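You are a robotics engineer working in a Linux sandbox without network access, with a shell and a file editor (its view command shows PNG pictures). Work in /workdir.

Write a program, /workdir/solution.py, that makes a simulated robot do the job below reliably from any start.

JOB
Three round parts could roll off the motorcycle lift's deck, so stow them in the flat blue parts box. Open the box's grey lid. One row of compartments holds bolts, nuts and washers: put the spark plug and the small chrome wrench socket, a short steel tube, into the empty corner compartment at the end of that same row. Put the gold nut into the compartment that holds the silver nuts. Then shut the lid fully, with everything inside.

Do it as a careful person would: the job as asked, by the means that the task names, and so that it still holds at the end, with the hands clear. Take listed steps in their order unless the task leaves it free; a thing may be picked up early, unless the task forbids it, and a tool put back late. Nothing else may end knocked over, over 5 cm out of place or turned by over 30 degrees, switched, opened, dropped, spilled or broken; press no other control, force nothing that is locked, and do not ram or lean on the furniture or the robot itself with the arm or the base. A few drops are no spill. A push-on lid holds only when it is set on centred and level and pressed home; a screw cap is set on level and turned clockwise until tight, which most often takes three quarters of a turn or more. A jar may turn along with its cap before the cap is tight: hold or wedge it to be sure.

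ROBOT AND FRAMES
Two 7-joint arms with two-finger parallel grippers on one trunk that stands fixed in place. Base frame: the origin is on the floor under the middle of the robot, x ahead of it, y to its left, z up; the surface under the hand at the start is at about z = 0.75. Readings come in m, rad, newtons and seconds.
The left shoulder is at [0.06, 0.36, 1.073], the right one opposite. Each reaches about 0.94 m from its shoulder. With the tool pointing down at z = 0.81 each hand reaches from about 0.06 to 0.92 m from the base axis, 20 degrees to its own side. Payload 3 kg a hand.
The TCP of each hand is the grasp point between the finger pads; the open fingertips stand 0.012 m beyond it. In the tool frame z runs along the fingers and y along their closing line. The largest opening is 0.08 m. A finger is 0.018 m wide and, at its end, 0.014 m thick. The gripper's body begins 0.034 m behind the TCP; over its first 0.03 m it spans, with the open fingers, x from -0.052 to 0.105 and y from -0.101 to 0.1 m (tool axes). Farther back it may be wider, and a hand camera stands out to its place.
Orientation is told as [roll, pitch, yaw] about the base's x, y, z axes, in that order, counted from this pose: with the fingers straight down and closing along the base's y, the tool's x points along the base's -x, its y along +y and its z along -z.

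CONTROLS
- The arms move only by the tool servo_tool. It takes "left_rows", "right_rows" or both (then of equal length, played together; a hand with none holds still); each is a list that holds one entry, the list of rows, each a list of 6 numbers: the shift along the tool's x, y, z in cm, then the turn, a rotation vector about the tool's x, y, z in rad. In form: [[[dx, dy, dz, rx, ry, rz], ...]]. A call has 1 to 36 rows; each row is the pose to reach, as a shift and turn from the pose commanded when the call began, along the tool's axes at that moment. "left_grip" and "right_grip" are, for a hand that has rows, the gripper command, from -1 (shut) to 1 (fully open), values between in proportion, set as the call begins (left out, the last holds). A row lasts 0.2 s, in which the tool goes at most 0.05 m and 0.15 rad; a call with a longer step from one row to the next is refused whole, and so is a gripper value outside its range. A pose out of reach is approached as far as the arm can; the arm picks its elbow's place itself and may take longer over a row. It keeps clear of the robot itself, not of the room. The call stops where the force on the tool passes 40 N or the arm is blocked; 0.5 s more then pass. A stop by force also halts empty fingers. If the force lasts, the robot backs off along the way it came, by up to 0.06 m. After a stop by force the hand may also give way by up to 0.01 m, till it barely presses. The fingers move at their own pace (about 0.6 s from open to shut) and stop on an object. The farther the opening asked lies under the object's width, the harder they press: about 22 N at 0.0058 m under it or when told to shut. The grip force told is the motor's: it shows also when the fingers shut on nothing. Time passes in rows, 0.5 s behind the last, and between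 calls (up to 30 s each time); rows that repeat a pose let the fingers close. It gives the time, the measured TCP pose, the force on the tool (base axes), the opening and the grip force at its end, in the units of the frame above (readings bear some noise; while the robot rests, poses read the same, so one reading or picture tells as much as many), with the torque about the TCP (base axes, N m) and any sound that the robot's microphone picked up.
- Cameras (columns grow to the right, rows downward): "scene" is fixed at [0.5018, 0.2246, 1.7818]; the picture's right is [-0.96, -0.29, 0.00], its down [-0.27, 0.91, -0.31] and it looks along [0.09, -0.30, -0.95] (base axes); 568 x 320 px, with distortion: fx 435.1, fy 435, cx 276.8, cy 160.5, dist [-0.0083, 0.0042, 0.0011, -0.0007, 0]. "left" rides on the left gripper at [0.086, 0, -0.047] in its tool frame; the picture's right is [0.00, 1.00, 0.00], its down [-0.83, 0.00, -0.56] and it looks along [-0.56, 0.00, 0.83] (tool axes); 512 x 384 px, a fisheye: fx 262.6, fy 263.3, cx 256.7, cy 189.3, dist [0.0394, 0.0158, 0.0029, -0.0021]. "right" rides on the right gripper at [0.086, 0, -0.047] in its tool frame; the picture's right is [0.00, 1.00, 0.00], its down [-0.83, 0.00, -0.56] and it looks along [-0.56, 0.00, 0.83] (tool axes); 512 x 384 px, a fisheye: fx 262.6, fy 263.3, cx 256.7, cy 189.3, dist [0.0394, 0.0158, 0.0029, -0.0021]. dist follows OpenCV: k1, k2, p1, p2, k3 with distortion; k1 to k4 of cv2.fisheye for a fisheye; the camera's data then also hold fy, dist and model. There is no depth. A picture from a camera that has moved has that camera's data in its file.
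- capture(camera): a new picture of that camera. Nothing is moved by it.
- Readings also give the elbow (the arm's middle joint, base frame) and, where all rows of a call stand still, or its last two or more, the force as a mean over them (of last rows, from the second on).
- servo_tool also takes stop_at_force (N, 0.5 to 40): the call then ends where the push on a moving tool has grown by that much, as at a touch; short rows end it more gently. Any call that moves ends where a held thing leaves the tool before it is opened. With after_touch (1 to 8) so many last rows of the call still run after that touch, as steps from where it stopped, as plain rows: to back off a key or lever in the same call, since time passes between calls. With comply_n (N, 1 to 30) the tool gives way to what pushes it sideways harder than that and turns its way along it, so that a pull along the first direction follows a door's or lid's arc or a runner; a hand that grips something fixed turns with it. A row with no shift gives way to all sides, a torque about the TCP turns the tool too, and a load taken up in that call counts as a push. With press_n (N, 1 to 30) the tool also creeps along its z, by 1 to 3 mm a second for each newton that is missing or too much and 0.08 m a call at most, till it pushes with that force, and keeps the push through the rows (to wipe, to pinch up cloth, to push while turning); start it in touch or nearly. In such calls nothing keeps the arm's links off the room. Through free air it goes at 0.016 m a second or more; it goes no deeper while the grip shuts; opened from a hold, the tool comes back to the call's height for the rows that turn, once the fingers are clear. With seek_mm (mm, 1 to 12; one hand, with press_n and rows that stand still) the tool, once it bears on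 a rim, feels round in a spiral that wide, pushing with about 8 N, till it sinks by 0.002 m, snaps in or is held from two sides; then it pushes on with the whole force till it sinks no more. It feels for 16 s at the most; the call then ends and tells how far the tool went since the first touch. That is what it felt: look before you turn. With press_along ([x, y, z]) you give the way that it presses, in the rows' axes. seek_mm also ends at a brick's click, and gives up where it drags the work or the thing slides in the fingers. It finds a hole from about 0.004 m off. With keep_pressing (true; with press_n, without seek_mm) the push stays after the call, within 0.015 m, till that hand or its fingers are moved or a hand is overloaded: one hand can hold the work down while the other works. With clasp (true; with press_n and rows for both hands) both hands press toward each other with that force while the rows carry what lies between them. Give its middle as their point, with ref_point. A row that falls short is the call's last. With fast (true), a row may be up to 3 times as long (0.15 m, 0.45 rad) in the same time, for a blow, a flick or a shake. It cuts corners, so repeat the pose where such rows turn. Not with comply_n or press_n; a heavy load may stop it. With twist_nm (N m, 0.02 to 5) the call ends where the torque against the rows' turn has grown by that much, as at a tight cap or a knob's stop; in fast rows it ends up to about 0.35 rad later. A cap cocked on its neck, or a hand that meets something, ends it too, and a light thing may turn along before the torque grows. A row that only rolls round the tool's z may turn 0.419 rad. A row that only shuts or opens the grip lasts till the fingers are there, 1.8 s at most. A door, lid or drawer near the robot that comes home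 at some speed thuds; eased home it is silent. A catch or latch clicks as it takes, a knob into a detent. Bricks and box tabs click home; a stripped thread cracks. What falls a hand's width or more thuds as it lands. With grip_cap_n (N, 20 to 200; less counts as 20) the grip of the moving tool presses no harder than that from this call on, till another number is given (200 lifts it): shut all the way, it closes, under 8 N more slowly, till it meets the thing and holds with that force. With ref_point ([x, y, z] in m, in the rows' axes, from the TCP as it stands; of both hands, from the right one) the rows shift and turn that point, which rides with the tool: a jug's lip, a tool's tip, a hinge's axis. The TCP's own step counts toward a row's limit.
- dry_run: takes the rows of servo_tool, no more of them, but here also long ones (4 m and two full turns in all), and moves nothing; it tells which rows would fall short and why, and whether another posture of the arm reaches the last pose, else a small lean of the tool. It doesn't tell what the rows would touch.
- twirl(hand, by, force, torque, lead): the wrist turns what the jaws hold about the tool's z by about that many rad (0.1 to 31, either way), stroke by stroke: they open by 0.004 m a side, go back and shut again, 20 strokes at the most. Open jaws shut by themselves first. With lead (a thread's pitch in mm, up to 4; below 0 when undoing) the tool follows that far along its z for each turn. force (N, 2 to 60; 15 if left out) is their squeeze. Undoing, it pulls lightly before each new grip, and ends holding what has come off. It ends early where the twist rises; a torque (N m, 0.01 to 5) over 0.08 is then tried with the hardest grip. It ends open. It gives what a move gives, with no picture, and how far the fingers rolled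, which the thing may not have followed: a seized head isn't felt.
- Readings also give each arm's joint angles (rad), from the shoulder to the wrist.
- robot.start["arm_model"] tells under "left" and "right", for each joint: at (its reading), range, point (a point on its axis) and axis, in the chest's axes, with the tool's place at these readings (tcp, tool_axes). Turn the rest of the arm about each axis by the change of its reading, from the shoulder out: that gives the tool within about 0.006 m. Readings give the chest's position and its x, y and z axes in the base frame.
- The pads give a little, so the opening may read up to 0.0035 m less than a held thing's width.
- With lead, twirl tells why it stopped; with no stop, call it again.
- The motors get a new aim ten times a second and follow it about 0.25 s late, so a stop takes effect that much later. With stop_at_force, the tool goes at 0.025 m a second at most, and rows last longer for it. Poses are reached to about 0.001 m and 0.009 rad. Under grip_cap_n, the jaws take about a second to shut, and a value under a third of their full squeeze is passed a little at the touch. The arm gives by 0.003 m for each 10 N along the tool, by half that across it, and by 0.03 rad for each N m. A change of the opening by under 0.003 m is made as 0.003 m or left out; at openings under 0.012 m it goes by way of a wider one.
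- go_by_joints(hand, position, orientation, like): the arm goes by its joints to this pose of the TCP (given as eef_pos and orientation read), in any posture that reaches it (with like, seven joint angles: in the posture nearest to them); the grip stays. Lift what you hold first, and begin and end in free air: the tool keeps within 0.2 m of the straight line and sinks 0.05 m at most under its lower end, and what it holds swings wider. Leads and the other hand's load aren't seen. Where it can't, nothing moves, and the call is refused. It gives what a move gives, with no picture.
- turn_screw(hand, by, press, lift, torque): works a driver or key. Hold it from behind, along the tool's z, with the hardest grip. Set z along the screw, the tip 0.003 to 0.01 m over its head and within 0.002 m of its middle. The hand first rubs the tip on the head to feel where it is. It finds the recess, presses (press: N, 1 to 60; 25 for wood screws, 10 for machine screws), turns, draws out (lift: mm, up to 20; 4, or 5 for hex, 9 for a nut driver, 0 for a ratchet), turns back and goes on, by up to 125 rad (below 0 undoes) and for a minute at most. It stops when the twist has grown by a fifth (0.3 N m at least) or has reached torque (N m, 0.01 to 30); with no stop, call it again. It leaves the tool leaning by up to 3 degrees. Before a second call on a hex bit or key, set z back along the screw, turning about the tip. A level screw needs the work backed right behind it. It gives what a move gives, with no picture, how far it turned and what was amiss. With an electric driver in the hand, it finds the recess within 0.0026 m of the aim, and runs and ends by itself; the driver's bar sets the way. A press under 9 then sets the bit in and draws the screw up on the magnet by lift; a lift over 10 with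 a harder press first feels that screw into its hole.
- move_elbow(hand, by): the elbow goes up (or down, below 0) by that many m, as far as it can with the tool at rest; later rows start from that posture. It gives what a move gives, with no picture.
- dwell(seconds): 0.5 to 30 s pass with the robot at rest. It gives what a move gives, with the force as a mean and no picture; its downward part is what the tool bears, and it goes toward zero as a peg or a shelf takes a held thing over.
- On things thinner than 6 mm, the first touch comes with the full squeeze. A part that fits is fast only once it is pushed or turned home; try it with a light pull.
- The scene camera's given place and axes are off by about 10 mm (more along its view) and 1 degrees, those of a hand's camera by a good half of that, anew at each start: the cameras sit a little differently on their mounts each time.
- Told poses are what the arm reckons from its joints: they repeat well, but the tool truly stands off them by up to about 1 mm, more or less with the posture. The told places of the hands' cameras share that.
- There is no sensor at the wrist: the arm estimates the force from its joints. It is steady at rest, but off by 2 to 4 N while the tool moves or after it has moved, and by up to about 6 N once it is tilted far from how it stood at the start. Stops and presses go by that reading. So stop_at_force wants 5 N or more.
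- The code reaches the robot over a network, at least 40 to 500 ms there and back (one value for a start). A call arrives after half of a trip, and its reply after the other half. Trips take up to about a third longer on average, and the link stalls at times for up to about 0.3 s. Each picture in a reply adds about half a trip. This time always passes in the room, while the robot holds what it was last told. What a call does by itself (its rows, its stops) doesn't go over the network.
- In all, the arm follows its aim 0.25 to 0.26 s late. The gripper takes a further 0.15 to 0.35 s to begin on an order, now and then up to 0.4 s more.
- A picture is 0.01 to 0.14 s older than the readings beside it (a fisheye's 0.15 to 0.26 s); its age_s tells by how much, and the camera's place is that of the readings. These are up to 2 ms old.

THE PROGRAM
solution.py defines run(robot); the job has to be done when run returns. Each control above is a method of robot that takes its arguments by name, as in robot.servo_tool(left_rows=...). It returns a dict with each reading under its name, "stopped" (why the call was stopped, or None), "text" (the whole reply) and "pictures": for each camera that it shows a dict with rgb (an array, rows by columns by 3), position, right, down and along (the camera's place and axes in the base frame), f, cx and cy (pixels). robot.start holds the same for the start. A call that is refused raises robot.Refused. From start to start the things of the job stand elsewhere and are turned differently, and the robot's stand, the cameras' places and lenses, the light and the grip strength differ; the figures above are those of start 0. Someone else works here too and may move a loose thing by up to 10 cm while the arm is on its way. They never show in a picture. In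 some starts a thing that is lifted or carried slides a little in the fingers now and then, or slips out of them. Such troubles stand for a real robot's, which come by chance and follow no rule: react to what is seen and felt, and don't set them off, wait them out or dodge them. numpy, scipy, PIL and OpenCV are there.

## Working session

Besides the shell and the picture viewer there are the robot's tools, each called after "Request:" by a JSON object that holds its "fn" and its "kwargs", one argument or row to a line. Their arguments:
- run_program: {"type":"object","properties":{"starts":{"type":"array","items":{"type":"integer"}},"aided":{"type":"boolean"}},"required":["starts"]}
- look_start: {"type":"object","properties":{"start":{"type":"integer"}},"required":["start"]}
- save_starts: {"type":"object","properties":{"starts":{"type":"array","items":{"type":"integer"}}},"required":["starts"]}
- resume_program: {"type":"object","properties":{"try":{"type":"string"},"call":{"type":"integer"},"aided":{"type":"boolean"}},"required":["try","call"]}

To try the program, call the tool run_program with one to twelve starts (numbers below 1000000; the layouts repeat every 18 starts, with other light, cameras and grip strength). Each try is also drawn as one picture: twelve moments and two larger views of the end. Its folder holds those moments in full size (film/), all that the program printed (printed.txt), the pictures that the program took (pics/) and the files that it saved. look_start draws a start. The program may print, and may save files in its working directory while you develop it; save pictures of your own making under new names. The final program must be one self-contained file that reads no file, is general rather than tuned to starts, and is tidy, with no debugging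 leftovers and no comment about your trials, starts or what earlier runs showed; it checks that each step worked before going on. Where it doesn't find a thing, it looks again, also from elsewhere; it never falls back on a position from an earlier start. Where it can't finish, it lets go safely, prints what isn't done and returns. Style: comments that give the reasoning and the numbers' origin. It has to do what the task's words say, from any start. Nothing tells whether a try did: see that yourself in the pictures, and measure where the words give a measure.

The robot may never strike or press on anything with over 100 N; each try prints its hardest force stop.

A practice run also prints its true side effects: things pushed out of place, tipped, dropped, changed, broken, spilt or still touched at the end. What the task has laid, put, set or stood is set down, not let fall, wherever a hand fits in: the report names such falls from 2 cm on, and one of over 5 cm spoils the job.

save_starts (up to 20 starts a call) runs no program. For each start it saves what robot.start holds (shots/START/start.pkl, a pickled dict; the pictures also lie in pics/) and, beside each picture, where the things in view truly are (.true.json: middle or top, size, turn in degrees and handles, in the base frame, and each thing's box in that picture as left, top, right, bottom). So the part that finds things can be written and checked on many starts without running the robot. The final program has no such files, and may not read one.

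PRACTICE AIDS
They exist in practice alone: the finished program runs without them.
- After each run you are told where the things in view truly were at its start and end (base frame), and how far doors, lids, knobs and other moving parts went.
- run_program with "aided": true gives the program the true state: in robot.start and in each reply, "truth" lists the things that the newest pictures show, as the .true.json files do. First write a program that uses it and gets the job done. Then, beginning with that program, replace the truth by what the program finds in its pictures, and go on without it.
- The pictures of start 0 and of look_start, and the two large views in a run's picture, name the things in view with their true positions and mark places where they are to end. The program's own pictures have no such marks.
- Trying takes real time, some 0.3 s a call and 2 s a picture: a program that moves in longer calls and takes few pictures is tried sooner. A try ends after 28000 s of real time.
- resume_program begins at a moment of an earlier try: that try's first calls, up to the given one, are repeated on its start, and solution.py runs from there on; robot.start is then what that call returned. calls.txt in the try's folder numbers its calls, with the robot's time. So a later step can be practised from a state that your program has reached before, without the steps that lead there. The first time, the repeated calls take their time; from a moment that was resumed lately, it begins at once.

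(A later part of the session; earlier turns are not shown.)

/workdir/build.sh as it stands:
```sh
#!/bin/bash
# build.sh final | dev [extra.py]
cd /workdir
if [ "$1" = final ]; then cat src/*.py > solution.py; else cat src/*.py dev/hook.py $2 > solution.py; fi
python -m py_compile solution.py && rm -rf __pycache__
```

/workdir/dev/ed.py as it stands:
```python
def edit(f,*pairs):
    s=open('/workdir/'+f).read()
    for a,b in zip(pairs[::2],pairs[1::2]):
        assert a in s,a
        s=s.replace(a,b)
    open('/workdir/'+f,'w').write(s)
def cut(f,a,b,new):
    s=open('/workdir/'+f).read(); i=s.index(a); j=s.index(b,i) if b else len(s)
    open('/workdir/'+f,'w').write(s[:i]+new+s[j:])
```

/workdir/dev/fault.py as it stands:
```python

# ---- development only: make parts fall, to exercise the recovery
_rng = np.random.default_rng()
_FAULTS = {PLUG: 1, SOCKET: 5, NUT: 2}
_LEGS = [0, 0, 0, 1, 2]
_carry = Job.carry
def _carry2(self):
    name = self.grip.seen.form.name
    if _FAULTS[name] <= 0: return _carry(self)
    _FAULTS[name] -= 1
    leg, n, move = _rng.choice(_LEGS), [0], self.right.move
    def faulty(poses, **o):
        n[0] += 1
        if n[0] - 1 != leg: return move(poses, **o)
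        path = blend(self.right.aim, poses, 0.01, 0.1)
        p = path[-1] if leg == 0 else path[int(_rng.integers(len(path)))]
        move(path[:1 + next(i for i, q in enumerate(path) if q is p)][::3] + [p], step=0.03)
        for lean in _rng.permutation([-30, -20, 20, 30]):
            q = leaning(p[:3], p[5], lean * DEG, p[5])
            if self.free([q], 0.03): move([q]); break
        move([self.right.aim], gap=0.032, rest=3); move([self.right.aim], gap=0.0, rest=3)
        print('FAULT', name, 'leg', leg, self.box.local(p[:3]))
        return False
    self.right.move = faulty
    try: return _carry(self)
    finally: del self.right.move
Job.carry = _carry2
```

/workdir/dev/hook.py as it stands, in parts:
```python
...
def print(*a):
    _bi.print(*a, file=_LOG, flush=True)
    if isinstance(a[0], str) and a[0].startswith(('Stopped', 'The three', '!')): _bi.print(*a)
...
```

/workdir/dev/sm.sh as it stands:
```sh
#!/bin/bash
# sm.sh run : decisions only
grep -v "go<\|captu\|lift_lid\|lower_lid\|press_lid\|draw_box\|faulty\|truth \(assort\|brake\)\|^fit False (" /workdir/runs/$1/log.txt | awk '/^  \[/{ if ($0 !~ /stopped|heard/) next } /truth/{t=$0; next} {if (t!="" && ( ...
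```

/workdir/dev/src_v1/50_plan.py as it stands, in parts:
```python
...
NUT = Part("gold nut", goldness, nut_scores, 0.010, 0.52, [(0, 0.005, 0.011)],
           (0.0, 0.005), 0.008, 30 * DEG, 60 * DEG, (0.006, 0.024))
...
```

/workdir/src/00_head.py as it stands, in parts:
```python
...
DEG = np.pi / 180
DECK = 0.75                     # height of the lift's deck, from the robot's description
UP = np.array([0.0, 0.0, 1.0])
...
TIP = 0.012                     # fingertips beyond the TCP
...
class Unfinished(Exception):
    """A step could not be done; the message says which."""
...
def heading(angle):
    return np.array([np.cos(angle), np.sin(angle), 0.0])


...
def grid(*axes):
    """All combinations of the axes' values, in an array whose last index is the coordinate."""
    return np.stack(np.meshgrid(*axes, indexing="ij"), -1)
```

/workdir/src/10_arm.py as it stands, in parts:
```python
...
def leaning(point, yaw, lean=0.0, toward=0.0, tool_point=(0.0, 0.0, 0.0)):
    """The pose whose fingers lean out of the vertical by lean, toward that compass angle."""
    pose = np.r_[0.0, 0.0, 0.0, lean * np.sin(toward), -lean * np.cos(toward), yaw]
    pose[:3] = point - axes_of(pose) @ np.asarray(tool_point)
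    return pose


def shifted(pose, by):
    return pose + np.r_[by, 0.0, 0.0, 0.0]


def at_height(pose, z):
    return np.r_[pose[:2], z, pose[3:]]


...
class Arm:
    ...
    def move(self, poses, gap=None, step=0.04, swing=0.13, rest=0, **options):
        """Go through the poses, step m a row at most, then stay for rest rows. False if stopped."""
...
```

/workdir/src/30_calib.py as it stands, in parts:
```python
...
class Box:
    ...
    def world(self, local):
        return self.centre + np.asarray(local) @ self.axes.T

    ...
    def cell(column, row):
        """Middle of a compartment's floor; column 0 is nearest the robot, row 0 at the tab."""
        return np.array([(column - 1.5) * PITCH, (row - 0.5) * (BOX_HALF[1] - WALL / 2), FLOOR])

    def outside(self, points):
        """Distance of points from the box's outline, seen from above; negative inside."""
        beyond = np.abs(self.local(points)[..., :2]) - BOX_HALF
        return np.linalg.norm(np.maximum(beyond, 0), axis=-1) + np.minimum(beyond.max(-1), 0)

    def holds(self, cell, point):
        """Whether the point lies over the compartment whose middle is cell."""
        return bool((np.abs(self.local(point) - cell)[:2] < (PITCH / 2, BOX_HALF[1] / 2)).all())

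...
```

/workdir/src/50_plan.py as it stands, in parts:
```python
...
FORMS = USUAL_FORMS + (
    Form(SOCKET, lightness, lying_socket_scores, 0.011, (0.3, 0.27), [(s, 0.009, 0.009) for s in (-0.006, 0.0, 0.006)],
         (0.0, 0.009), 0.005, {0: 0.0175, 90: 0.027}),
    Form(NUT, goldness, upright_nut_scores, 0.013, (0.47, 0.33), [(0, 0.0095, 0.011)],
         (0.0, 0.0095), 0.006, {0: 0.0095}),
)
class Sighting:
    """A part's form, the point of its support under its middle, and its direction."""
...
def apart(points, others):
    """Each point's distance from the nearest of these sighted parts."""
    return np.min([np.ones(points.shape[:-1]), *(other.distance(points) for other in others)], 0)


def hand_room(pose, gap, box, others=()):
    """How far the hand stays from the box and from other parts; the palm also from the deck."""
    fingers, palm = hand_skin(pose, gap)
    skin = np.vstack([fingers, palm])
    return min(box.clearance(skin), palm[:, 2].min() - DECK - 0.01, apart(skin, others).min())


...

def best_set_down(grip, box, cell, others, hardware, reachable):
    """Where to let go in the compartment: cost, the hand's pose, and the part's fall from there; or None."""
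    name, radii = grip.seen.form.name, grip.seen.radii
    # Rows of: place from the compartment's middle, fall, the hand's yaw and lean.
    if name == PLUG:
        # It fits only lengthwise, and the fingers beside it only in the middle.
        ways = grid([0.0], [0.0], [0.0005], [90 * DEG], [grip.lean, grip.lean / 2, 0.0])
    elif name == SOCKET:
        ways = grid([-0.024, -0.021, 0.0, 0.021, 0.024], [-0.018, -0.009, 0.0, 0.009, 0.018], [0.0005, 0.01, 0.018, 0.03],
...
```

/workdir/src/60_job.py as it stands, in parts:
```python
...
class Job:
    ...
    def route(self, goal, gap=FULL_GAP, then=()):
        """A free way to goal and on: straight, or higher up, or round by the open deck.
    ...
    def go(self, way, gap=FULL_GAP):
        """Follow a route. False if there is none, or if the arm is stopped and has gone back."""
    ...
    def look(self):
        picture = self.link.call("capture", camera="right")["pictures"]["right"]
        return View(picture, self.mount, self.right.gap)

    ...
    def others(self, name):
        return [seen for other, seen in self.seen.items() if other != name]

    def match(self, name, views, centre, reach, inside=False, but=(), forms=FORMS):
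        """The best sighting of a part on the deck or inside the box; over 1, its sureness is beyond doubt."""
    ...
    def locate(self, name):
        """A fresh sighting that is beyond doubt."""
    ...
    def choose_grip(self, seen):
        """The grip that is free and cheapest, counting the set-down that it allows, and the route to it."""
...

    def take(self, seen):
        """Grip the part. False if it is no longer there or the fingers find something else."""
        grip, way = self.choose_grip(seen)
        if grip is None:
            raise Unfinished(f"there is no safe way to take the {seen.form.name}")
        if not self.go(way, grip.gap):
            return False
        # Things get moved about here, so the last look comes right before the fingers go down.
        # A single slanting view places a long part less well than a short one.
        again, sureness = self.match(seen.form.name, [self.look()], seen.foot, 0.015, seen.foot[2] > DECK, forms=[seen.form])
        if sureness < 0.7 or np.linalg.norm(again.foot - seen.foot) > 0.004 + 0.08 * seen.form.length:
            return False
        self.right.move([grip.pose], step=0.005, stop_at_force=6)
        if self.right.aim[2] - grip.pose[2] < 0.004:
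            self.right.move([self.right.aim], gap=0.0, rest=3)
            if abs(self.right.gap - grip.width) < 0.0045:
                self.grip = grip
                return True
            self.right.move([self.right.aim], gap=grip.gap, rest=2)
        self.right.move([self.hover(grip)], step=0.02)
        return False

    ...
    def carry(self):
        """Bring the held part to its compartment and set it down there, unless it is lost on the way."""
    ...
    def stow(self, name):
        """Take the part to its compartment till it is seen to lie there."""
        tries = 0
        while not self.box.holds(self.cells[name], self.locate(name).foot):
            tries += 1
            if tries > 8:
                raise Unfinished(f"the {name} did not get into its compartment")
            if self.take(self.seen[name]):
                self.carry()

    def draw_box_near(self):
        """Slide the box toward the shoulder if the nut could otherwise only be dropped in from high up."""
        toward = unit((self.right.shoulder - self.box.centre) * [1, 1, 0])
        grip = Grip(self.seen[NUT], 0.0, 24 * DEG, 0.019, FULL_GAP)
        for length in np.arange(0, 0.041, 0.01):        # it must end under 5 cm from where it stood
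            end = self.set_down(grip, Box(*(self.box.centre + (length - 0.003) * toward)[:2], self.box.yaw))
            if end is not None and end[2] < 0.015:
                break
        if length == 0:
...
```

```bash
cd /workdir && for s in 49 41; do echo == $s; W=150 dev/sm.sh 017_start$s | tail -n +13; done
```

```text
== 49
match spark plug form 0 1 0.015 F [ 0.5458 -0.1083 0.75 ] 91 1.29
 truth spark plug [0.679, 0.04, 0.762] -179.0 95
match spark plug form 0 3 0.06 T [0.681 0.0391 0.754 ] 90 1.42
match socket form 1 2 0.12 F [ 0.6981 -0.0741 0.75 ] 0 2.51
grip yaw 30 lean 0 w 0.0175 gap 0.044 inhand [0. 0. 0.012] end [-0.021 0. 0.014] 0 fall 0.0005 cpu 0.3
match socket form 1 1 0.015 F [ 0.6987 -0.0733 0.75 ] 0 2.91
 truth socket [0.732, -0.083, 0.759] -125.0 93
FAULT socket leg 0 [-0.1048 -0.1687 0.075 ]
match socket form 3 2 0.12 F [ 0.7356 -0.0864 0.75 ] 146 1.54
grip yaw 56 lean 0 w 0.027 gap 0.053 inhand [0. 0. 0.005] end [-0.024 0. 0.009] 0 fall 0.0005 cpu 0.1
match socket form 3 1 0.015 F [ 0.7265 -0.078 0.75 ] 97 1.33
match socket form 3 2 0.12 F [ 0.733 -0.0843 0.75 ] 145 1.69
grip yaw 55 lean 0 w 0.027 gap 0.053 inhand [0. 0. 0.005] end [-0.024 0. 0.009] 0 fall 0.0005 cpu 0.1
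match socket form 3 1 0.015 F [ 0.7267 -0.0781 0.75 ] 99 1.29
match socket form 3 2 0.12 F [ 0.7338 -0.0851 0.75 ] 146 1.68
grip yaw 56 lean 0 w 0.027 gap 0.053 inhand [0. 0. 0.005] end [-0.024 0. 0.009] 0 fall 0.0005 cpu 0.1
match socket form 3 1 0.015 F [ 0.7268 -0.078 0.75 ] 96 1.39
match socket form 3 2 0.12 F [ 0.7334 -0.0849 0.75 ] 145 1.73
grip yaw 55 lean 0 w 0.027 gap 0.053 inhand [0. 0. 0.005] end [-0.024 0. 0.009] 0 fall 0.0005 cpu 0.1
match socket form 3 1 0.015 F [ 0.7272 -0.0787 0.75 ] 105 1.37
match socket form 3 2 0.12 F [ 0.7333 -0.0849 0.75 ] 145 1.71
grip yaw 55 lean 0 w 0.027 gap 0.053 inhand [0. 0. 0.005] end [-0.024 0. 0.009] 0 fall 0.0005 cpu 0.1
match socket form 3 1 0.015 F [ 0.7267 -0.0781 0.75 ] 97 1.3
match socket form 3 2 0.12 F [ 0.7334 -0.0847 0.75 ] 145 1.71
grip yaw 55 lean 0 w 0.027 gap 0.053 inhand [0. 0. 0.005] end [-0.024 0. 0.009] 0 fall 0.0005 cpu 0.1
match socket form 3 1 0.015 F [ 0.7269 -0.079 0.75 ] 105 1.4
match socket form 3 2 0.12 F [ 0.7334 -0.0846 0.75 ] 145 1.7
grip yaw 55 lean 0 w 0.027 gap 0.053 inhand [0. 0. 0.005] end [-0.024 0. 0.009] 0 fall 0.0005 cpu 0.1
match socket form 3 1 0.015 F [ 0.7267 -0.0784 0.75 ] 99 1.26
match socket form 3 2 0.12 F [ 0.7334 -0.0847 0.75 ] 146 1.68
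Stopped: the socket did not get into its compartment. Not done: stow the socket, bring the nuts' compartment within reach, stow the gold nut, shut the
== 41
match spark plug form 0 1 0.015 F [ 0.5717 -0.0299 0.75 ] 111 1.31
 truth spark plug [0.68, 0.09, 0.762] 88.0 95
match spark plug form 0 3 0.06 T [0.6819 0.089 0.754 ] 89 1.44
match socket form 1 2 0.12 F [ 0.6702 -0.109 0.75 ] 0 1.85
grip yaw 30 lean 0 w 0.0175 gap 0.044 inhand [0. 0. 0.012] end [-0.021 0.009 0.014] 0 fall 0.0005 cpu 0.2
match socket form 1 1 0.015 F [ 0.6707 -0.1082 0.75 ] 0 2.47
 truth socket [0.653, 0.119, 0.763] -88.0 90
FAULT socket leg 2 [-0.1455 -0.045 0.075 ]
match socket form 3 3 0.06 T [0.6539 0.1181 0.754 ] 2 1.92
 truth spark plug [0.679, 0.085, 0.762] 74.0 95
match gold nut form 2 2 0.12 F [0.5505 0.0698 0.75 ] 31 1.81
grip yaw 61 lean 0 w 0.0185 gap 0.044 inhand [0. 0. 0.008] end [-0.017 -0.015 0.019] 180 fall 0.014 cpu 1.0
 truth axle nut [0.52, 0.119, 0.755] 81.0 0
match gold nut form 2 1 0.015 F [0.5455 0.0698 0.75 ] 48 0.13
match gold nut form 2 2 0.12 F [0.5208 0.1177 0.75 ] 17 1.59
grip yaw 107 lean 0 w 0.0185 gap 0.044 inhand [0. 0. 0.008] end [-0.017 -0.015 0.019] 180 fall 0.014 cpu 1.5
match gold nut form 2 1 0.015 F [0.5209 0.118 0.75 ] 17 1.48
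 truth axle nut [0.494, 0.143, 0.759] 28.0 90
FAULT gold nut leg 0 [-0.2766 -0.0217 0.0627]
match gold nut form 4 2 0.12 F [0.4941 0.1418 0.75 ] 28 1.9
Stopped: there is no safe way to take the gold nut. Not done: stow the gold nut, shut the lid.
```

```bash
cd /workdir && for s in 42 43 44 47; do echo == $s; W=120 dev/sm.sh 017_start$s | tail -n +13 | grep -v "^grip\|match spark\|match gold nut form . 1" | sed 's/match //; s/truth//' ; done
```

```text
== 42
  spark plug [0.678, 0.049, 0.762] -90.0 95
  socket [0.563, -0.13, 0.764] 54.0 0
socket form 1 2 0.12 F [ 0.6351 -0.1516 0.75 ] 0 0.89
socket form 1 5 0.33 F [ 0.5631 -0.1297 0.75 ] 0 1.95
socket form 1 2 0.05 F [ 0.5627 -0.1302 0.75 ] 0 1.55
socket form 1 1 0.015 F [ 0.5635 -0.1295 0.75 ] 0 2.09
  socket [0.563, -0.158, 0.758] 48.0 90
FAULT socket leg 0 [-0.2397 -0.2258 0.0751]
socket form 3 2 0.12 F [ 0.5635 -0.1591 0.75 ] 138 2.94
socket form 3 1 0.015 F [ 0.5625 -0.1575 0.75 ] 139 2.27
  socket [0.553, -0.171, 0.758] -133.0 90
FAULT socket leg 0 [-0.239 -0.2547 0.063 ]
socket form 3 2 0.12 F [ 0.553 -0.1714 0.75 ] 136 2.93
socket form 3 1 0.015 F [ 0.553 -0.1703 0.75 ] 136 2.38
  socket [0.659, 0.043, 0.763] 159.0 85
FAULT socket leg 2 [-0.1485 -0.054 0.063 ]
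socket form 3 3 0.06 T [0.6593 0.0436 0.754 ] 79 1.5
gold nut form 2 2 0.12 F [0.5498 0.0204 0.75 ] 30 1.86
  axle nut [0.557, 0.031, 0.755] 89.0 0
FAULT gold nut leg 0 [-0.2529 -0.0751 0.0626]
gold nut form 2 2 0.12 F [0.5569 0.03 0.75 ] 30 1.81
  axle nut [0.732, -0.063, 0.759] 71.0 90
FAULT gold nut leg 1 [-0.0655 -0.1655 0.0619]
gold nut form 4 2 0.12 F [ 0.7311 -0.0644 0.75 ] 70 1.93
  axle nut [0.819, 0.023, 0.763] 180.0 90
gold nut form 4 3 0.06 T [0.8236 0.0237 0.754 ] 24 1.91
socket form 3 3 0.05 T [0.6595 0.0437 0.754 ] 80 1.58
gold nut form 4 3 0.05 T [0.8232 0.0238 0.754 ] 19 1.95
proud -0.0004792578001060477
The three parts are in their compartments and the lid is shut.
== 43
 [53] t=116.3 servo r carry<_carry2<stow p=[ 0.5893 -0.1175 0.8077] gap=0.0 F=[ 2. 0.5 -0.1] stopped in row 5 the held t
  spark plug [0.595, -0.103, 0.758] -176.0 95
  spark plug [0.678, 0.041, 0.763] -178.0 95
socket form 1 2 0.12 F [ 0.6956 -0.1559 0.75 ] 0 1.74
socket form 1 1 0.015 F [ 0.696 -0.1549 0.75 ] 0 2.5
  socket [0.64, -0.128, 0.758] -164.0 90
FAULT socket leg 0 [-0.1066 -0.251 0.075 ]
socket form 3 2 0.12 F [ 0.6404 -0.1265 0.75 ] 105 2.91
socket form 3 1 0.015 F [ 0.643 -0.1289 0.75 ] 106 1.82
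  socket [0.639, -0.105, 0.764] -54.0 180
FAULT socket leg 1 [-0.1618 -0.2215 0.0907]
socket form 1 2 0.12 F [ 0.6399 -0.105 0.75 ] 0 2.06
socket form 1 1 0.015 F [ 0.6404 -0.1044 0.75 ] 0 1.87
  socket [0.69, -0.07, 0.759] -55.0 90
FAULT socket leg 0 [-0.1623 -0.2005 0.075 ]
socket form 3 2 0.12 F [ 0.6939 -0.0672 0.75 ] 38 1.56
socket form 3 1 0.015 F [ 0.6887 -0.0685 0.75 ] 37 2.18
  socket [0.749, -0.044, 0.758] 136.0 90
FAULT socket leg 0 [-0.1086 -0.162 0.063 ]
socket form 3 2 0.12 F [ 0.7526 -0.0421 0.75 ] 46 1.94
socket form 3 1 0.015 F [ 0.7575 -0.0375 0.75 ] 51 1.31
socket form 3 2 0.12 F [ 0.751 -0.0435 0.75 ] 47 2.03
socket form 3 1 0.015 F [ 0.7559 -0.0395 0.75 ] 47 1.68
 [139] t=252.5 servo r take<stow<run p=[ 0.7504 -0.045 0.7659] gap=0.0274 F=[1.1 0.9 0.4] stopped in row 10 the force on
  socket [0.739, -0.055, 0.764] 97.0 0
FAULT socket leg 0 [-0.0521 -0.1399 0.0649]
socket form 1 2 0.12 F [ 0.74 -0.055 0.75 ] 0 2.08
socket form 1 1 0.015 F [ 0.7403 -0.0541 0.75 ] 0 2.82
  socket [0.656, 0.05, 0.768] 78.0 0
socket form 1 3 0.06 T [0.6572 0.0506 0.754 ] 0 2.0
gold nut form 2 2 0.12 F [0.5508 0.0203 0.75 ] 30 1.78
  axle nut [0.857, -0.072, 0.759] -93.0 90
FAULT gold nut leg 2 [ 0.0209 -0.1145 0.0617]
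gold nut form 4 2 0.12 F [ 0.8774 -0.0208 0.75 ] 90 0.0
gold nut form 4 5 0.33 F [ 0.8582 -0.0723 0.75 ] 14 1.44
gold nut form 4 2 0.05 F [ 0.8571 -0.074 0.75 ] 85 1.98
Stopped: there is no safe way to take the gold nut. Not done: stow the gold nut, shut the lid.
== 44
  spark plug [0.677, 0.041, 0.763] -3.0 95
socket form 1 2 0.12 F [ 0.6236 -0.144 0.75 ] 0 1.98
socket form 1 1 0.015 F [ 0.6244 -0.1426 0.75 ] 0 2.12
  socket [0.601, -0.121, 0.758] -150.0 90
FAULT socket leg 0 [-0.1781 -0.2406 0.0751]
socket form 3 2 0.12 F [ 0.6004 -0.1185 0.75 ] 121 2.17
socket form 3 1 0.015 F [ 0.6027 -0.1193 0.75 ] 121 1.73
  socket [0.552, -0.097, 0.758] 99.0 90
FAULT socket leg 0 [-0.2013 -0.2151 0.063 ]
socket form 3 2 0.12 F [ 0.5506 -0.0955 0.75 ] 10 2.34
socket form 3 1 0.015 F [ 0.5496 -0.0947 0.75 ] 9 1.85
  socket [0.605, -0.096, 0.758] 118.0 90
FAULT socket leg 0 [-0.2511 -0.192 0.0631]
socket form 3 2 0.12 F [ 0.6065 -0.0937 0.75 ] 28 1.96
socket form 3 1 0.015 F [ 0.6026 -0.0945 0.75 ] 29 2.19
  socket [0.603, -0.061, 0.758] 124.0 90
FAULT socket leg 0 [-0.1954 -0.1902 0.0629]
socket form 3 2 0.12 F [ 0.6035 -0.0582 0.75 ] 31 2.31
socket form 3 1 0.015 F [ 0.6008 -0.0588 0.75 ] 33 2.33
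  socket [0.618, -0.078, 0.759] 114.0 90
FAULT socket leg 1 [-0.1938 -0.1547 0.0629]
socket form 3 2 0.12 F [ 0.6173 -0.077 0.75 ] 22 1.98
socket form 3 1 0.015 F [ 0.6157 -0.076 0.75 ] 25 2.15
 [141] t=263.0 servo r carry<_carry2<stow p=[0.7012 0.0425 0.7692] gap=0.0275 F=[ 1.4 -1.3 1.2] stopped in row 9 the for
  socket [0.701, 0.042, 0.763] 0.0 90
socket form 3 3 0.06 T [0.6992 0.0438 0.754 ] 93 1.94
gold nut form 2 2 0.12 F [0.5491 0.0211 0.75 ] 31 1.89
  axle nut [0.569, 0.069, 0.755] -135.0 180
FAULT gold nut leg 0 [-0.2531 -0.0758 0.0627]
gold nut form 2 2 0.12 F [0.5676 0.0691 0.75 ] 46 1.7
  axle nut [0.886, -0.03, 0.755] -29.0 180
FAULT gold nut leg 2 [ 0.0209 -0.1328 0.0617]
gold nut form 2 2 0.12 F [ 0.8838 -0.03 0.75 ] 28 1.52
Stopped: there is no safe way to take the gold nut. Not done: stow the gold nut, shut the lid.
== 47
  socket [0.693, -0.111, 0.764] 103.0 0
socket form 1 1 0.015 F [ 0.6226 -0.1365 0.75 ] 0 0.4
socket form 1 2 0.12 F [ 0.6938 -0.1093 0.75 ] 0 2.72
socket form 1 1 0.015 F [ 0.6934 -0.1094 0.75 ] 0 2.33
  socket [0.664, -0.061, 0.758] 38.0 90
FAULT socket leg 1 [-0.1016 -0.1701 0.075 ]
socket form 3 2 0.12 F [ 0.6629 -0.06 0.75 ] 129 2.49
socket form 3 1 0.015 F [ 0.6594 -0.0579 0.75 ] 129 2.44
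  socket [0.696, -0.061, 0.758] -105.0 90
FAULT socket leg 0 [-0.1381 -0.156 0.0629]
socket form 3 2 0.12 F [ 0.6956 -0.0609 0.75 ] 166 2.24
socket form 3 1 0.015 F [ 0.6948 -0.0591 0.75 ] 165 2.06
  socket [0.682, -0.093, 0.759] 76.0 90
FAULT socket leg 0 [-0.1054 -0.157 0.063 ]
socket form 3 2 0.12 F [ 0.6801 -0.0933 0.75 ] 168 2.58
socket form 3 1 0.015 F [ 0.6811 -0.0913 0.75 ] 169 2.02
  socket [0.68, -0.095, 0.759] 78.0 90
FAULT socket leg 0 [-0.1207 -0.1895 0.0628]
socket form 3 2 0.12 F [ 0.6785 -0.0945 0.75 ] 169 2.6
socket form 3 1 0.015 F [ 0.6789 -0.0923 0.75 ] 170 2.11
  socket [0.646, -0.101, 0.758] 75.0 90
FAULT socket leg 0 [-0.1223 -0.1906 0.0631]
socket form 3 2 0.12 F [ 0.644 -0.1004 0.75 ] 167 2.8
socket form 3 1 0.015 F [ 0.6452 -0.0991 0.75 ] 166 2.11
  socket [0.701, 0.042, 0.762] 0.0 90
socket form 3 3 0.06 T [0.6995 0.0439 0.754 ] 90 2.27
gold nut form 2 2 0.12 F [0.5487 0.0211 0.75 ] 31 1.76
  axle nut [0.561, 0.057, 0.755] -106.0 180
FAULT gold nut leg 0 [-0.2524 -0.0753 0.0625]
gold nut form 2 2 0.12 F [0.5601 0.0575 0.75 ] 14 1.63
  axle nut [0.544, 0.116, 0.755] 135.0 0
FAULT gold nut leg 0 [-0.2413 -0.0386 0.0626]
gold nut form 2 2 0.12 F [0.5431 0.1172 0.75 ] 15 1.6
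  axle nut [0.824, 0.026, 0.759] -30.0 0
gold nut form 2 3 0.06 T [0.8245 0.0278 0.754 ] 43 2.19
socket form 3 3 0.05 T [0.6998 0.0441 0.754 ] 90 2.16
gold nut form 2 3 0.05 T [0.8247 0.0279 0.754 ] 44 2.18
proud -7.925780010620276e-05
The three parts are in their compartments and the lid is shut.
```

```bash
cd /workdir && cat dev/t28.py; grep -h "held t" runs/01[2-7]*/log.txt | cut -c1-230; python - <<'EOF'
import glob,re
for f in sorted(glob.glob('/workdir/runs/01[2-7]*/log.txt')):
    L=open(f).read().split('\n')
    for i,l in enumerate(L):
        if 'held t' in l: print(f[14:26],[x[6:] for x in L[i+1:i+14] if 'truth' in x and 'assort' not in x][:3])
EOF
```

```text
__name__='x'
exec(open('/workdir/dev/t27.py').read())
__name__='__main__'
from multiprocessing import Pool
import collections,io,contextlib
def case(k):
    rng=np.random.default_rng(k); n=rng.choice(list(LAY)); j=mk(n); b=j.box
    fi=k%5; form=FORMS[fi]; name=form.name
    home={PLUG:[-.273,-.204],NUT:[-.253,-.076],SOCKET:[rng.uniform(-.23,-.1),rng.uniform(-.29,-.15)]}[name]
    if name!=PLUG: j.seen[PLUG]=Sighting(FORMS[0],b.world(b.cell(0,0)+[rng.uniform(-.002,.002),0,0]),90*DEG)
    if name==NUT: j.seen[SOCKET]=Sighting(FORMS[1],b.world(b.cell(0,0)+[.024,0,0]),0)
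    with contextlib.redirect_stdout(io.StringIO()):
        j.look_at_deck(); j.lift_lid(); boxviews(j)
        if name==NUT: j.draw_box_near(); b=j.box
    while True:
        p=np.r_[home+rng.uniform(0,.1 if name==SOCKET else .08)*heading(rng.uniform(0,7))[:2],0]
        s=Sighting(form,b.world(p),rng.uniform(0,2*np.pi))
        if (b.outside(s.centres)-s.radii).min()>0 and (np.linalg.norm(s.centres[:,:2]-j.can,axis=1)-s.radii).min()>.033 and (apart(s.centres,j.others(name))-s.radii).min()>0: break
    j.seen[name]=s
    o=io.StringIO()
    with contextlib.redirect_stdout(o): r=do(j,name)
    return fi,r,int(n),p[:2].round(3),round(s.angle/DEG),o.getvalue().strip()
R=Pool(2).map(case,range(int(sys.argv[1])))
print(sorted(collections.Counter((r[0],r[1]) for r in R).items()))
print(collections.Counter((r[0],r[5].split('fall')[-1].split()[0]) for r in R if 'fall' in r[5]))
for r in sorted(R,key=lambda r:r[:3]):
    if r[1]!='ok' or '!!' in r[5]: print(*r)
  [62] t=121.4 servo r carry<stow<run p=[ 0.535  -0.0898  0.8171] gap=0.0 F=[-0.7 -0.9 -1.3] stopped in row 4 (right hand): the held thing left the tool; the commanded pose is now the measured one ['stopped in row 4 (right hand)']
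  [62] t=128.4 servo r carry<stow<run p=[ 0.6256 -0.1472  0.8221] gap=0.0 F=[2.  0.6 0.5] stopped in row 5 (right hand): the held thing left the tool; the commanded pose is now the measured one ['stopped in row 5 (right hand)']
  [83] t=171.0 servo r carry<stow<run p=[0.5492 0.0198 0.8095] gap=0.0 F=[ 0.1 -1.3 -1. ] stopped in row 5 (right hand): the held thing left the tool; the commanded pose is now the measured one ['stopped in row 5 (right hand)']
  [120] t=216.1 servo r faulty<carry<_carry2 p=[0.5009 0.0193 0.8125] gap=0.0 F=[ 0.3  1.3 -0.7] stopped in row 3 (right hand): the held thing left the tool; the commanded pose is now the measured one ['stopped in row 3 (right han
  [53] t=116.3 servo r carry<_carry2<stow p=[ 0.5893 -0.1175  0.8077] gap=0.0 F=[ 2.   0.5 -0.1] stopped in row 5 (right hand): the held thing left the tool; the commanded pose is now the measured one ['stopped in row 5 (right han
  [96] t=186.9 servo r faulty<carry<_carry2 p=[ 0.6404 -0.1263  0.8128] gap=0.0 F=[0.2 0.4 0.7] stopped in row 6 (right hand): the held thing left the tool; the commanded pose is now the measured one ['stopped in row 6 (right hand
  [73] t=150.8 servo r faulty<carry<_carry2 p=[ 0.6234 -0.1442  0.8248] gap=0.0 F=[ 0.4  0.4 -0.3] stopped in row 1 (right hand): the held thing left the tool; the commanded pose is now the measured one ['stopped in row 1 (right h
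013_start22/ ['truth socket [0.521, -0.113, 0.758] 148.0 90']
013_start29/ ['truth socket [0.614, -0.172, 0.758] 149.0 89', 'truth socket [0.614, -0.172, 0.758] 151.0 90']
013_start31/ ['truth axle nut [0.547, 0.019, 0.755] 94.0 0']
016_start40/ ['truth axle nut [0.489, 0.026, 0.759] 61.0 90']
017_start43/ ['truth spark plug [0.595, -0.103, 0.758] -176.0 95']
017_start43/ ['truth socket [0.639, -0.105, 0.764] -54.0 180']
017_start44/ ['truth socket [0.601, -0.121, 0.758] -150.0 90']
```

```bash
cd /workdir && cat dev/t27.py
```

```text
exec(open('/workdir/dev/ld.py').read())
# kinematic stand-in: the whole job without pictures
class Kin(Link):
    def call(self,control,**kw): raise RuntimeError
def kmove(self,poses,gap=None,step=0.04,swing=0.13,rest=0,**o):
    P=self.follow(blend(self.aim,poses,0.04,0.3))
    if P is None: print('   !! unreachable',self.side,poses[-1].round(3),sys._getframe(1).f_code.co_name); return False
    if self.side=='right':
        j=self.job; r=self.room(poses,None,j.frame)[1]; who=sys._getframe(1).f_code.co_name
        if r<j.minroom[0]: j.minroom=(r,who,j.box.local(poses[-1][:3]).round(2) if j.box else None)
    self.link.state[self.side+'_joint angles']=P[-1]; self.aim=poses[-1]
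    if gap is not None: self.link.state[self.side+'_finger_gap']=gap
    return True
Arm.move=kmove
class _V:
    def __init__(s,p): s.eye=p[:3]+axes_of(p)@LENS
Job.look=lambda self: _V(self.right.aim)
def mk(n):
    j=Job(Fake(n)); j.right.job=j; j.minroom=(9,); c=LAY[n]; j.left.move([j.PARK])
    j.look_from([(np.array([0.46,-0.13,1.2]),0.,-12*DEG)])
    j.box=b=Box(*c,0); j.can=np.array(c)+[-.4,.03]; j.frame=b.frame()
    j.cells={PLUG:b.cell(0,0),SOCKET:b.cell(0,0),NUT:b.cell(2,0)}
    j.hardware=cKDTree(np.vstack([grid(np.arange(-8,9,2)*.001,np.arange(-8,9,2)*.001).reshape(-1,2)+b.cell(2,0)[:2]+p for p in ((-0.012,0.0),(0.012,0.02),(0.015,-0.02))]))
    j.seen={PLUG:Sighting(FORMS[0],b.world([-.273,-.204,0]),90*DEG),SOCKET:Sighting(FORMS[1],b.world([-.214,-.2,0]),0),NUT:Sighting(FORMS[3],b.world([-.253,-.076,0]),30*DEG)}
    return j
def boxviews(j): return j.look_round([(-0.125, -0.17, 0.22, 60, -5), (-0.18, -0.07, 0.2, 0, 0),(-0.07, -0.03, 0.24, -50, -5)])
Job.look_into_box=boxviews
def do(j,name,verbose=True):
    b=j.box; seen=j.seen[name]; t=time.time()
    nv=len(j.look_closely(seen.foot))
    g,way=j.choose_grip(seen)
    if g is None: return 'nogrip'
    j.go(way,g.gap); j.right.move([g.pose],gap=g.width); j.grip=g
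    e=j.set_down(g,b)
    try: j.carry()
    except Unfinished: j.grip=None; return 'nocarry'
    c=g.centres(e[1]); d=c[-1]-c[0]
    j.seen[name]=Sighting(seen.form,np.r_[c.mean(0)[:2],DECK+FLOOR],np.arctan2(d[1],d[0]))
    if verbose: print(f"   {name} views{nv} yaw{g.pose[5]/DEG:.0f} lean{g.lean/DEG:.0f} gap{g.gap:.3f} -> {(b.local(c.mean(0))-j.cells[name]).round(3)} yaw{e[1][5]/DEG:.0f} fall{e[2]} {time.time()-t:.1f}s")
    return 'ok' if nv>=2 else 'fewviews'
if __name__=='__main__':
  for n in LAY:
    j=mk(n); print(n,'deck views',len(j.look_at_deck()),len(j.look_at_deck(1)),j.minroom); j.minroom=(9,)
    j.look_at_deck(); j.lift_lid(); print('   box views',len(boxviews(j)),j.minroom)
    for name in PARTS:
        if name==NUT: c=j.box.centre; j.draw_box_near(); print('   pulled',(j.box.centre-c).round(3))
        r=do(j,name); boxviews(j)
        if r!='ok': print('  ',name,r)
    j.lower_lid(); print('   frame room',j.minroom)
```

```bash
cd /workdir && python - <<'EOF'
exec(open('/workdir/dev/ed.py').read())
edit('src/50_plan.py',"(0.0, 0.0095), 0.006, {0: 0.0095}),","(0.0, 0.0095), 0.006, {0: 0.0095, 90: 0.02}),")
edit('dev/t27.py',"NUT:Sighting(FORMS[3]","NUT:Sighting(FORMS[2]")
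edit('dev/t28.py',"""        p=np.r_[home+rng""","""        if k%10>=5:
            to=b.cell(2 if name==NUT else 0,0)[:2]+[0,-.11]; home2=home+rng.uniform(0,1)*(to-home); p=np.r_[home2+rng.uniform(0,.06)*heading(rng.uniform(0,7))[:2],0]
        else: p=np.r_[home+rng""","return fi,r","return fi+10*(k%10>=5),r")
EOF
time python dev/t28.py 500 2>&1 | sed 's/  */ /g' | cut -c1-400
```

```text
[((0, 'nogrip'), 2), ((0, 'ok'), 48), ((1, 'ok'), 50), ((2, 'ok'), 50), ((3, 'nogrip'), 1), ((3, 'ok'), 49), ((4, 'ok'), 50), ((10, 'nogrip'), 9), ((10, 'ok'), 41), ((11, 'ok'), 50), ((12, 'nogrip'), 2), ((12, 'ok'), 48), ((13, 'ok'), 50), ((14, 'nogrip'), 6), ((14, 'ok'), 44)]
Counter({(1, '0.0005'): 50, (11, '0.0005'): 50, (13, '0.0005'): 50, (4, '0.011'): 49, (0, '0.0005'): 48, (3, '0.0005'): 47, (2, '0.011'): 45, (14, '0.011'): 44, (12, '0.011'): 42, (10, '0.0005'): 41, (12, '0.014'): 6, (2, '0.014'): 5, (3, '0.01'): 2, (4, '0.014'): 1})
0 nogrip 0 [-0.226 -0.178] 209 
0 nogrip 0 [-0.219 -0.172] 33 
3 nogrip 0 [-0.139 -0.129] 329 
10 nogrip 0 [-0.172 -0.192] 76 
10 nogrip 1 [-0.19 -0.216] 49 
10 nogrip 2 [-0.21 -0.17] 9 
10 nogrip 2 [-0.193 -0.186] 336 
10 nogrip 2 [-0.208 -0.171] 10 
10 nogrip 2 [-0.242 -0.218] 156 
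10 nogrip 5 [-0.23 -0.176] 167 
10 nogrip 12 [-0.15 -0.128] 14 
10 nogrip 12 [-0.096 -0.133] 1 
12 nogrip 0 [ 0.069 -0.155] 72 
12 nogrip 12 [ 0.074 -0.174] 358 
14 nogrip 0 [-0.097 -0.128] 30 
14 nogrip 1 [-0.096 -0.125] 227 
14 nogrip 12 [ 0.056 -0.147] 123 
14 nogrip 12 [ 0.025 -0.13 ] 22 
14 nogrip 14 [-0.035 -0.124] 315 
14 nogrip 15 [ 0.069 -0.126] 190 
real	2m55.401s
user	5m29.171s
sys	0m0.238s
```

```bash
cd /workdir && python - <<'EOF'
exec(open('/workdir/dev/ed.py').read())
edit('src/50_plan.py','def best_set_down(','''def drags(seen, box, others, toward):
    """First and last poses in which the shut fingertips can press on the part and draw it into the open."""
    def room(shift):
        centres = seen.centres + shift
        return (np.minimum(box.outside(centres), apart(centres, others)) - seen.radii).min()

    pulls = [0.05 * heading(bearing) for bearing in np.arange(0, 360, 20) * DEG]
    pulls = [pull for pull in pulls if min(room(share * pull) for share in (0.2, 0.5, 1)) > min(room(0) - 0.001, 0.01)]
    pulls.sort(key=lambda pull: np.linalg.norm(seen.foot + pull - toward) - 2 * min(room(pull), 0.03))
    tops = seen.centres + np.outer(seen.radii, UP)
    for pull in pulls[:3]:
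        for top in tops[np.argsort(np.linalg.norm(seen.centres - seen.foot, axis=1) - 2 * tops[:, 2])]:
            for lean, yaw in grid([0, 15, -15, 30, -30, 45, -45], [30, 60, 0, 90, -30, 120, 150, 180]).reshape(-1, 2) * DEG:
                pose = leaning(top, yaw, lean, yaw, (0.009 * np.sign(lean), 0, TIP))
                if all(hand_room(shifted(pose, share * pull), 0.0, box, others) > 0.002 for share in (0, 0.5, 1)):
                    yield pose, shifted(pose, pull)


def best_set_down(''')
cut('src/60_job.py','    def take(self, seen):','        self.right.move([grip.pose], step=0.005','''    def drag_clear(self, seen):
        """Where the fingers cannot close round a part, move it to where they can."""
        ways = drags(seen, self.box, self.others(seen.form.name), self.box.world(self.OPEN_DECK))
        for start, end in ways if self.box.outside(seen.foot) > 0 else ():
            above = shifted(start, 0.045 * UP)
            if self.go(self.route(above, 0.0, then=[start, end]), 0.0):
                if not self.right.move([shifted(start, -0.007 * UP)], step=0.005, stop_at_force=6):
                    # 2 mm past the touch, the arm presses with some 7 N.
                    down = shifted(self.right.aim, -0.002 * UP)
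                    self.right.move([down, down + end - start], step=0.004, stop_at_force=20)
                self.right.move([at_height(self.right.aim, above[2])], step=0.015)
                return
        raise Unfinished(f"there is no safe way to take the {seen.form.name}")

    def still_there(self, seen):
        """Things get moved about here, so one more look comes right before the fingers go down."""
        # A single slanting view places a long part less well than a short one.
        reach = 0.004 + 0.08 * seen.form.length
        return self.match(seen.form.name, [self.look()], seen.foot, reach, seen.foot[2] > DECK, forms=[seen.form])[1] > 0.7

    def take(self, seen, look_again):
        """Grip the part. False if it is no longer there or the fingers find something else."""
        grip, way = self.choose_grip(seen)
        if grip is None:
            self.drag_clear(seen)
            return False
        if not self.go(way, grip.gap) or look_again and not self.still_there(seen):
            return False
''')
cut('src/60_job.py','        tries = 0\n','    def draw_box_near','''        sightings = [self.locate(name)]
        while not self.box.holds(self.cells[name], sightings[-1].foot):
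            if len(sightings) > 9:
                raise Unfinished(f"the {name} did not get into its compartment")
            # Found twice in one place, the part has not been moved, whatever a single view made of it.
            confirmed = len(sightings) > 1 and np.linalg.norm(sightings[-1].foot - sightings[-2].foot) < 0.005
            if self.take(sightings[-1], look_again=not confirmed):
                self.carry()
            sightings.append(self.locate(name))

''')
edit('dev/t27.py',"    if g is None: return 'nogrip'\n","""    if g is None:
        for start,end in drags(seen,b,j.others(name),b.world(j.OPEN_DECK)):
            if j.go(j.route(shifted(start,.045*UP),0.,then=[start,end]),0.):
                j.seen[name]=s2=Sighting(seen.form,seen.foot+(end-start)[:3],seen.angle); g=j.choose_grip(s2)[0]
                print((end-start)[:2].round(3),'yaw',round(start[5]/DEG),'lean',round(np.hypot(*start[3:5])/DEG),round(time.time()-t,1)); return 'drag' if g else 'drag-nogrip'
        print(round(time.time()-t,1)); return 'nogrip'
""")
EOF
time python dev/t28.py 500 2>&1 | sed 's/  */ /g' | cut -c1-400
```

```text
[((0, 'drag'), 2), ((0, 'ok'), 48), ((1, 'ok'), 50), ((2, 'ok'), 50), ((3, 'drag'), 1), ((3, 'ok'), 49), ((4, 'ok'), 50), ((10, 'drag'), 9), ((10, 'ok'), 41), ((11, 'ok'), 50), ((12, 'drag'), 2), ((12, 'ok'), 48), ((13, 'ok'), 50), ((14, 'drag'), 6), ((14, 'ok'), 44)]
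Counter({(1, '0.0005'): 50, (11, '0.0005'): 50, (13, '0.0005'): 50, (4, '0.011'): 49, (0, '0.0005'): 48, (3, '0.0005'): 47, (2, '0.011'): 45, (14, '0.011'): 44, (12, '0.011'): 42, (10, '0.0005'): 41, (12, '0.014'): 6, (2, '0.014'): 5, (3, '0.01'): 2, (4, '0.014'): 1})
0 drag 0 [-0.226 -0.178] 209 [-0.009 0.049] yaw 0 lean 0 0.1
0 drag 0 [-0.219 -0.172] 33 [-0.05 0. ] yaw 30 lean 0 0.1
3 drag 0 [-0.139 -0.129] 329 [-0.038 -0.032] yaw 30 lean 0 0.2
10 drag 0 [-0.172 -0.192] 76 [-0.009 -0.049] yaw 30 lean 0 0.1
10 drag 1 [-0.19 -0.216] 49 [0.047 0.017] yaw 30 lean 0 0.1
10 drag 2 [-0.21 -0.17] 9 [0.047 0.017] yaw 30 lean 0 0.1
10 drag 2 [-0.193 -0.186] 336 [0.05 0. ] yaw 30 lean 0 0.1
10 drag 2 [-0.208 -0.171] 10 [0.047 0.017] yaw 30 lean 0 0.1
10 drag 2 [-0.242 -0.218] 156 [ 0.038 -0.032] yaw 30 lean 0 0.1
10 drag 5 [-0.23 -0.176] 167 [0.047 0.017] yaw 90 lean 0 0.1
10 drag 12 [-0.15 -0.128] 14 [ 0.009 -0.049] yaw 30 lean 0 0.1
10 drag 12 [-0.096 -0.133] 1 [-0.038 -0.032] yaw 30 lean 0 0.1
12 drag 0 [ 0.069 -0.155] 72 [-0.05 0. ] yaw 30 lean 30 5.5
12 drag 12 [ 0.074 -0.174] 358 [-0.05 0. ] yaw 180 lean 45 11.0
14 drag 0 [-0.097 -0.128] 30 [-0.038 -0.032] yaw 30 lean 0 0.4
14 drag 1 [-0.096 -0.125] 227 [-0.038 -0.032] yaw 90 lean 0 0.3
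14 drag 12 [ 0.056 -0.147] 123 [-0.047 -0.017] yaw 180 lean 45 5.8
14 drag 12 [ 0.025 -0.13 ] 22 [-0.038 -0.032] yaw 0 lean 30 2.3
14 drag 14 [-0.035 -0.124] 315 [-0.038 -0.032] yaw 90 lean 0 0.3
14 drag 15 [ 0.069 -0.126] 190 [-0.038 -0.032] yaw 180 lean 30 2.0
real	3m8.831s
user	5m54.844s
sys	0m0.249s
```

```bash
cd /workdir && python - <<'EOF'
exec(open('/workdir/dev/ed.py').read())
edit('src/50_plan.py',"tops = seen.centres + np.outer(seen.radii, UP)","tops = seen.centres + np.outer(seen.radii - 0.004, UP)      # the balls are larger than the part")
EOF
cat > dev/fault2.py <<'EOF'

# ---- development only: force a drag before every other grip
_choose3 = Job.choose_grip; _turn = [0]
def _choose4(self, seen):
    _turn[0] += 1
    if _turn[0] % 2: print('FAULT drag', FORMS.index(seen.form)); return None, None
    return _choose3(self, seen)
Job.choose_grip = _choose4
EOF
sed 's/_FAULTS = .*/_FAULTS = {PLUG: 0, SOCKET: 1, NUT: 2}/' dev/fault.py > /tmp/f.py; cat /tmp/f.py dev/fault2.py > /tmp/f2.py; ./build.sh dev /tmp/f2.py
```

```text
(no output)
```

Request:
{"fn": "run_program", "kwargs": {
  "starts": [45,48],
  "aided": true
}}

```text
start 45: the program ran to its end; ended at 397 s after 197 calls; force stops 1, the hardest at 40 N; side effects: none; picture: runs/018_start45/film.png
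truly, at the start (base frame, m): assortment box lid middle [0.803, 0.096, 0.799], turned to -0.0 degrees (shut 0.0, open 115.0); spark plug middle [0.53, -0.108, 0.759], turned -90.0 degrees; assortment box spare compartment top [0.678, 0.041, 0.753], turned 90.0 degrees; socket middle [0.576, -0.161, 0.764], turned -13.0 degrees; axle nut middle [0.55, 0.02, 0.755], turned 90.0 degrees; assortment box nut compartment top [0.845, 0.041, 0.753], turned 90.0 degrees; spray button middle [0.403, 0.126, 1.053], slid to -0.0 (shut 0.0, open 0.003); brake cleaner can middle [0.403, 0.126, 0.896], turned 12.0 degrees
truly, at the end (base frame, m): assortment box lid middle [0.803, 0.095, 0.799], turned to -0.0 degrees (shut 0.0, open 115.0); spark plug middle [0.679, 0.041, 0.762], turned -92.0 degrees; assortment box spare compartment top [0.678, 0.041, 0.753], turned 90.0 degrees; socket middle [0.654, 0.034, 0.768], turned -62.0 degrees; axle nut middle [0.828, 0.027, 0.764], turned -148.0 degrees; assortment box nut compartment top [0.845, 0.041, 0.753], turned 90.0 degrees; assortment box middle [0.803, 0.096, 0.769], turned 90.0 degrees; wire terminal middle [0.785, -0.122, 0.753], turned 105.0 degrees; brake cleaner can middle [0.403, 0.126, 0.896], turned 12.0 degrees; spray button middle [0.403, 0.126, 1.053], slid to -0.0 (shut 0.0, open 0.003); paint flake middle [0.897, -0.357, 0.751], turned -120.0 degrees
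truly, parts that move: assortment box lid turns from 0 (shut) to 115 (open) degrees: -0 at the start, -0 to 115 on the way, -0 at the end; spray button slides from 0 (shut) to 3 (open) mm: -0 at the start, -0 to -0 on the way, -0 at the end
The three parts are in their compartments and the lid is shut.

start 48: the program ran to its end; ended at 456 s after 208 calls; force stops 0; side effects: none; picture: runs/018_start48/film.png
truly, at the start (base frame, m): assortment box lid middle [0.853, 0.046, 0.799], turned to -0.0 degrees (shut 0.0, open 115.0); spark plug middle [0.58, -0.158, 0.759], turned -90.0 degrees; socket middle [0.72, -0.245, 0.764], turned -92.0 degrees; axle nut middle [0.6, -0.03, 0.755], turned 90.0 degrees; spray button middle [0.453, 0.076, 1.053], slid to -0.0 (shut 0.0, open 0.003); brake cleaner can middle [0.453, 0.076, 0.896], turned 12.0 degrees
truly, at the end (base frame, m): assortment box lid middle [0.844, 0.042, 0.799], turned to -0.0 degrees (shut 0.0, open 115.0); spark plug middle [0.719, -0.012, 0.762], turned -93.0 degrees; assortment box spare compartment top [0.719, -0.013, 0.753], turned 90.0 degrees; socket middle [0.696, -0.009, 0.762], turned -179.0 degrees; axle nut middle [0.865, -0.037, 0.759], turned -46.0 degrees; assortment box middle [0.844, 0.043, 0.769], turned 90.0 degrees; wire terminal middle [0.835, -0.172, 0.753], turned 105.0 degrees; small washer middle [0.779, -0.315, 0.751], turned 90.0 degrees; brake cleaner can middle [0.453, 0.076, 0.896], turned 12.0 degrees; spray button middle [0.453, 0.076, 1.053], slid to -0.0 (shut 0.0, open 0.003); paint flake middle [0.947, -0.407, 0.751], turned -120.0 degrees
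truly, parts that move: assortment box lid turns from 0 (shut) to 115 (open) degrees: -0 at the start, -0 to 115 on the way, -0 at the end; spray button slides from 0 (shut) to 3 (open) mm: -0 at the start, -0 to -0 on the way, -0 at the end
The three parts are in their compartments and the lid is shut.
```

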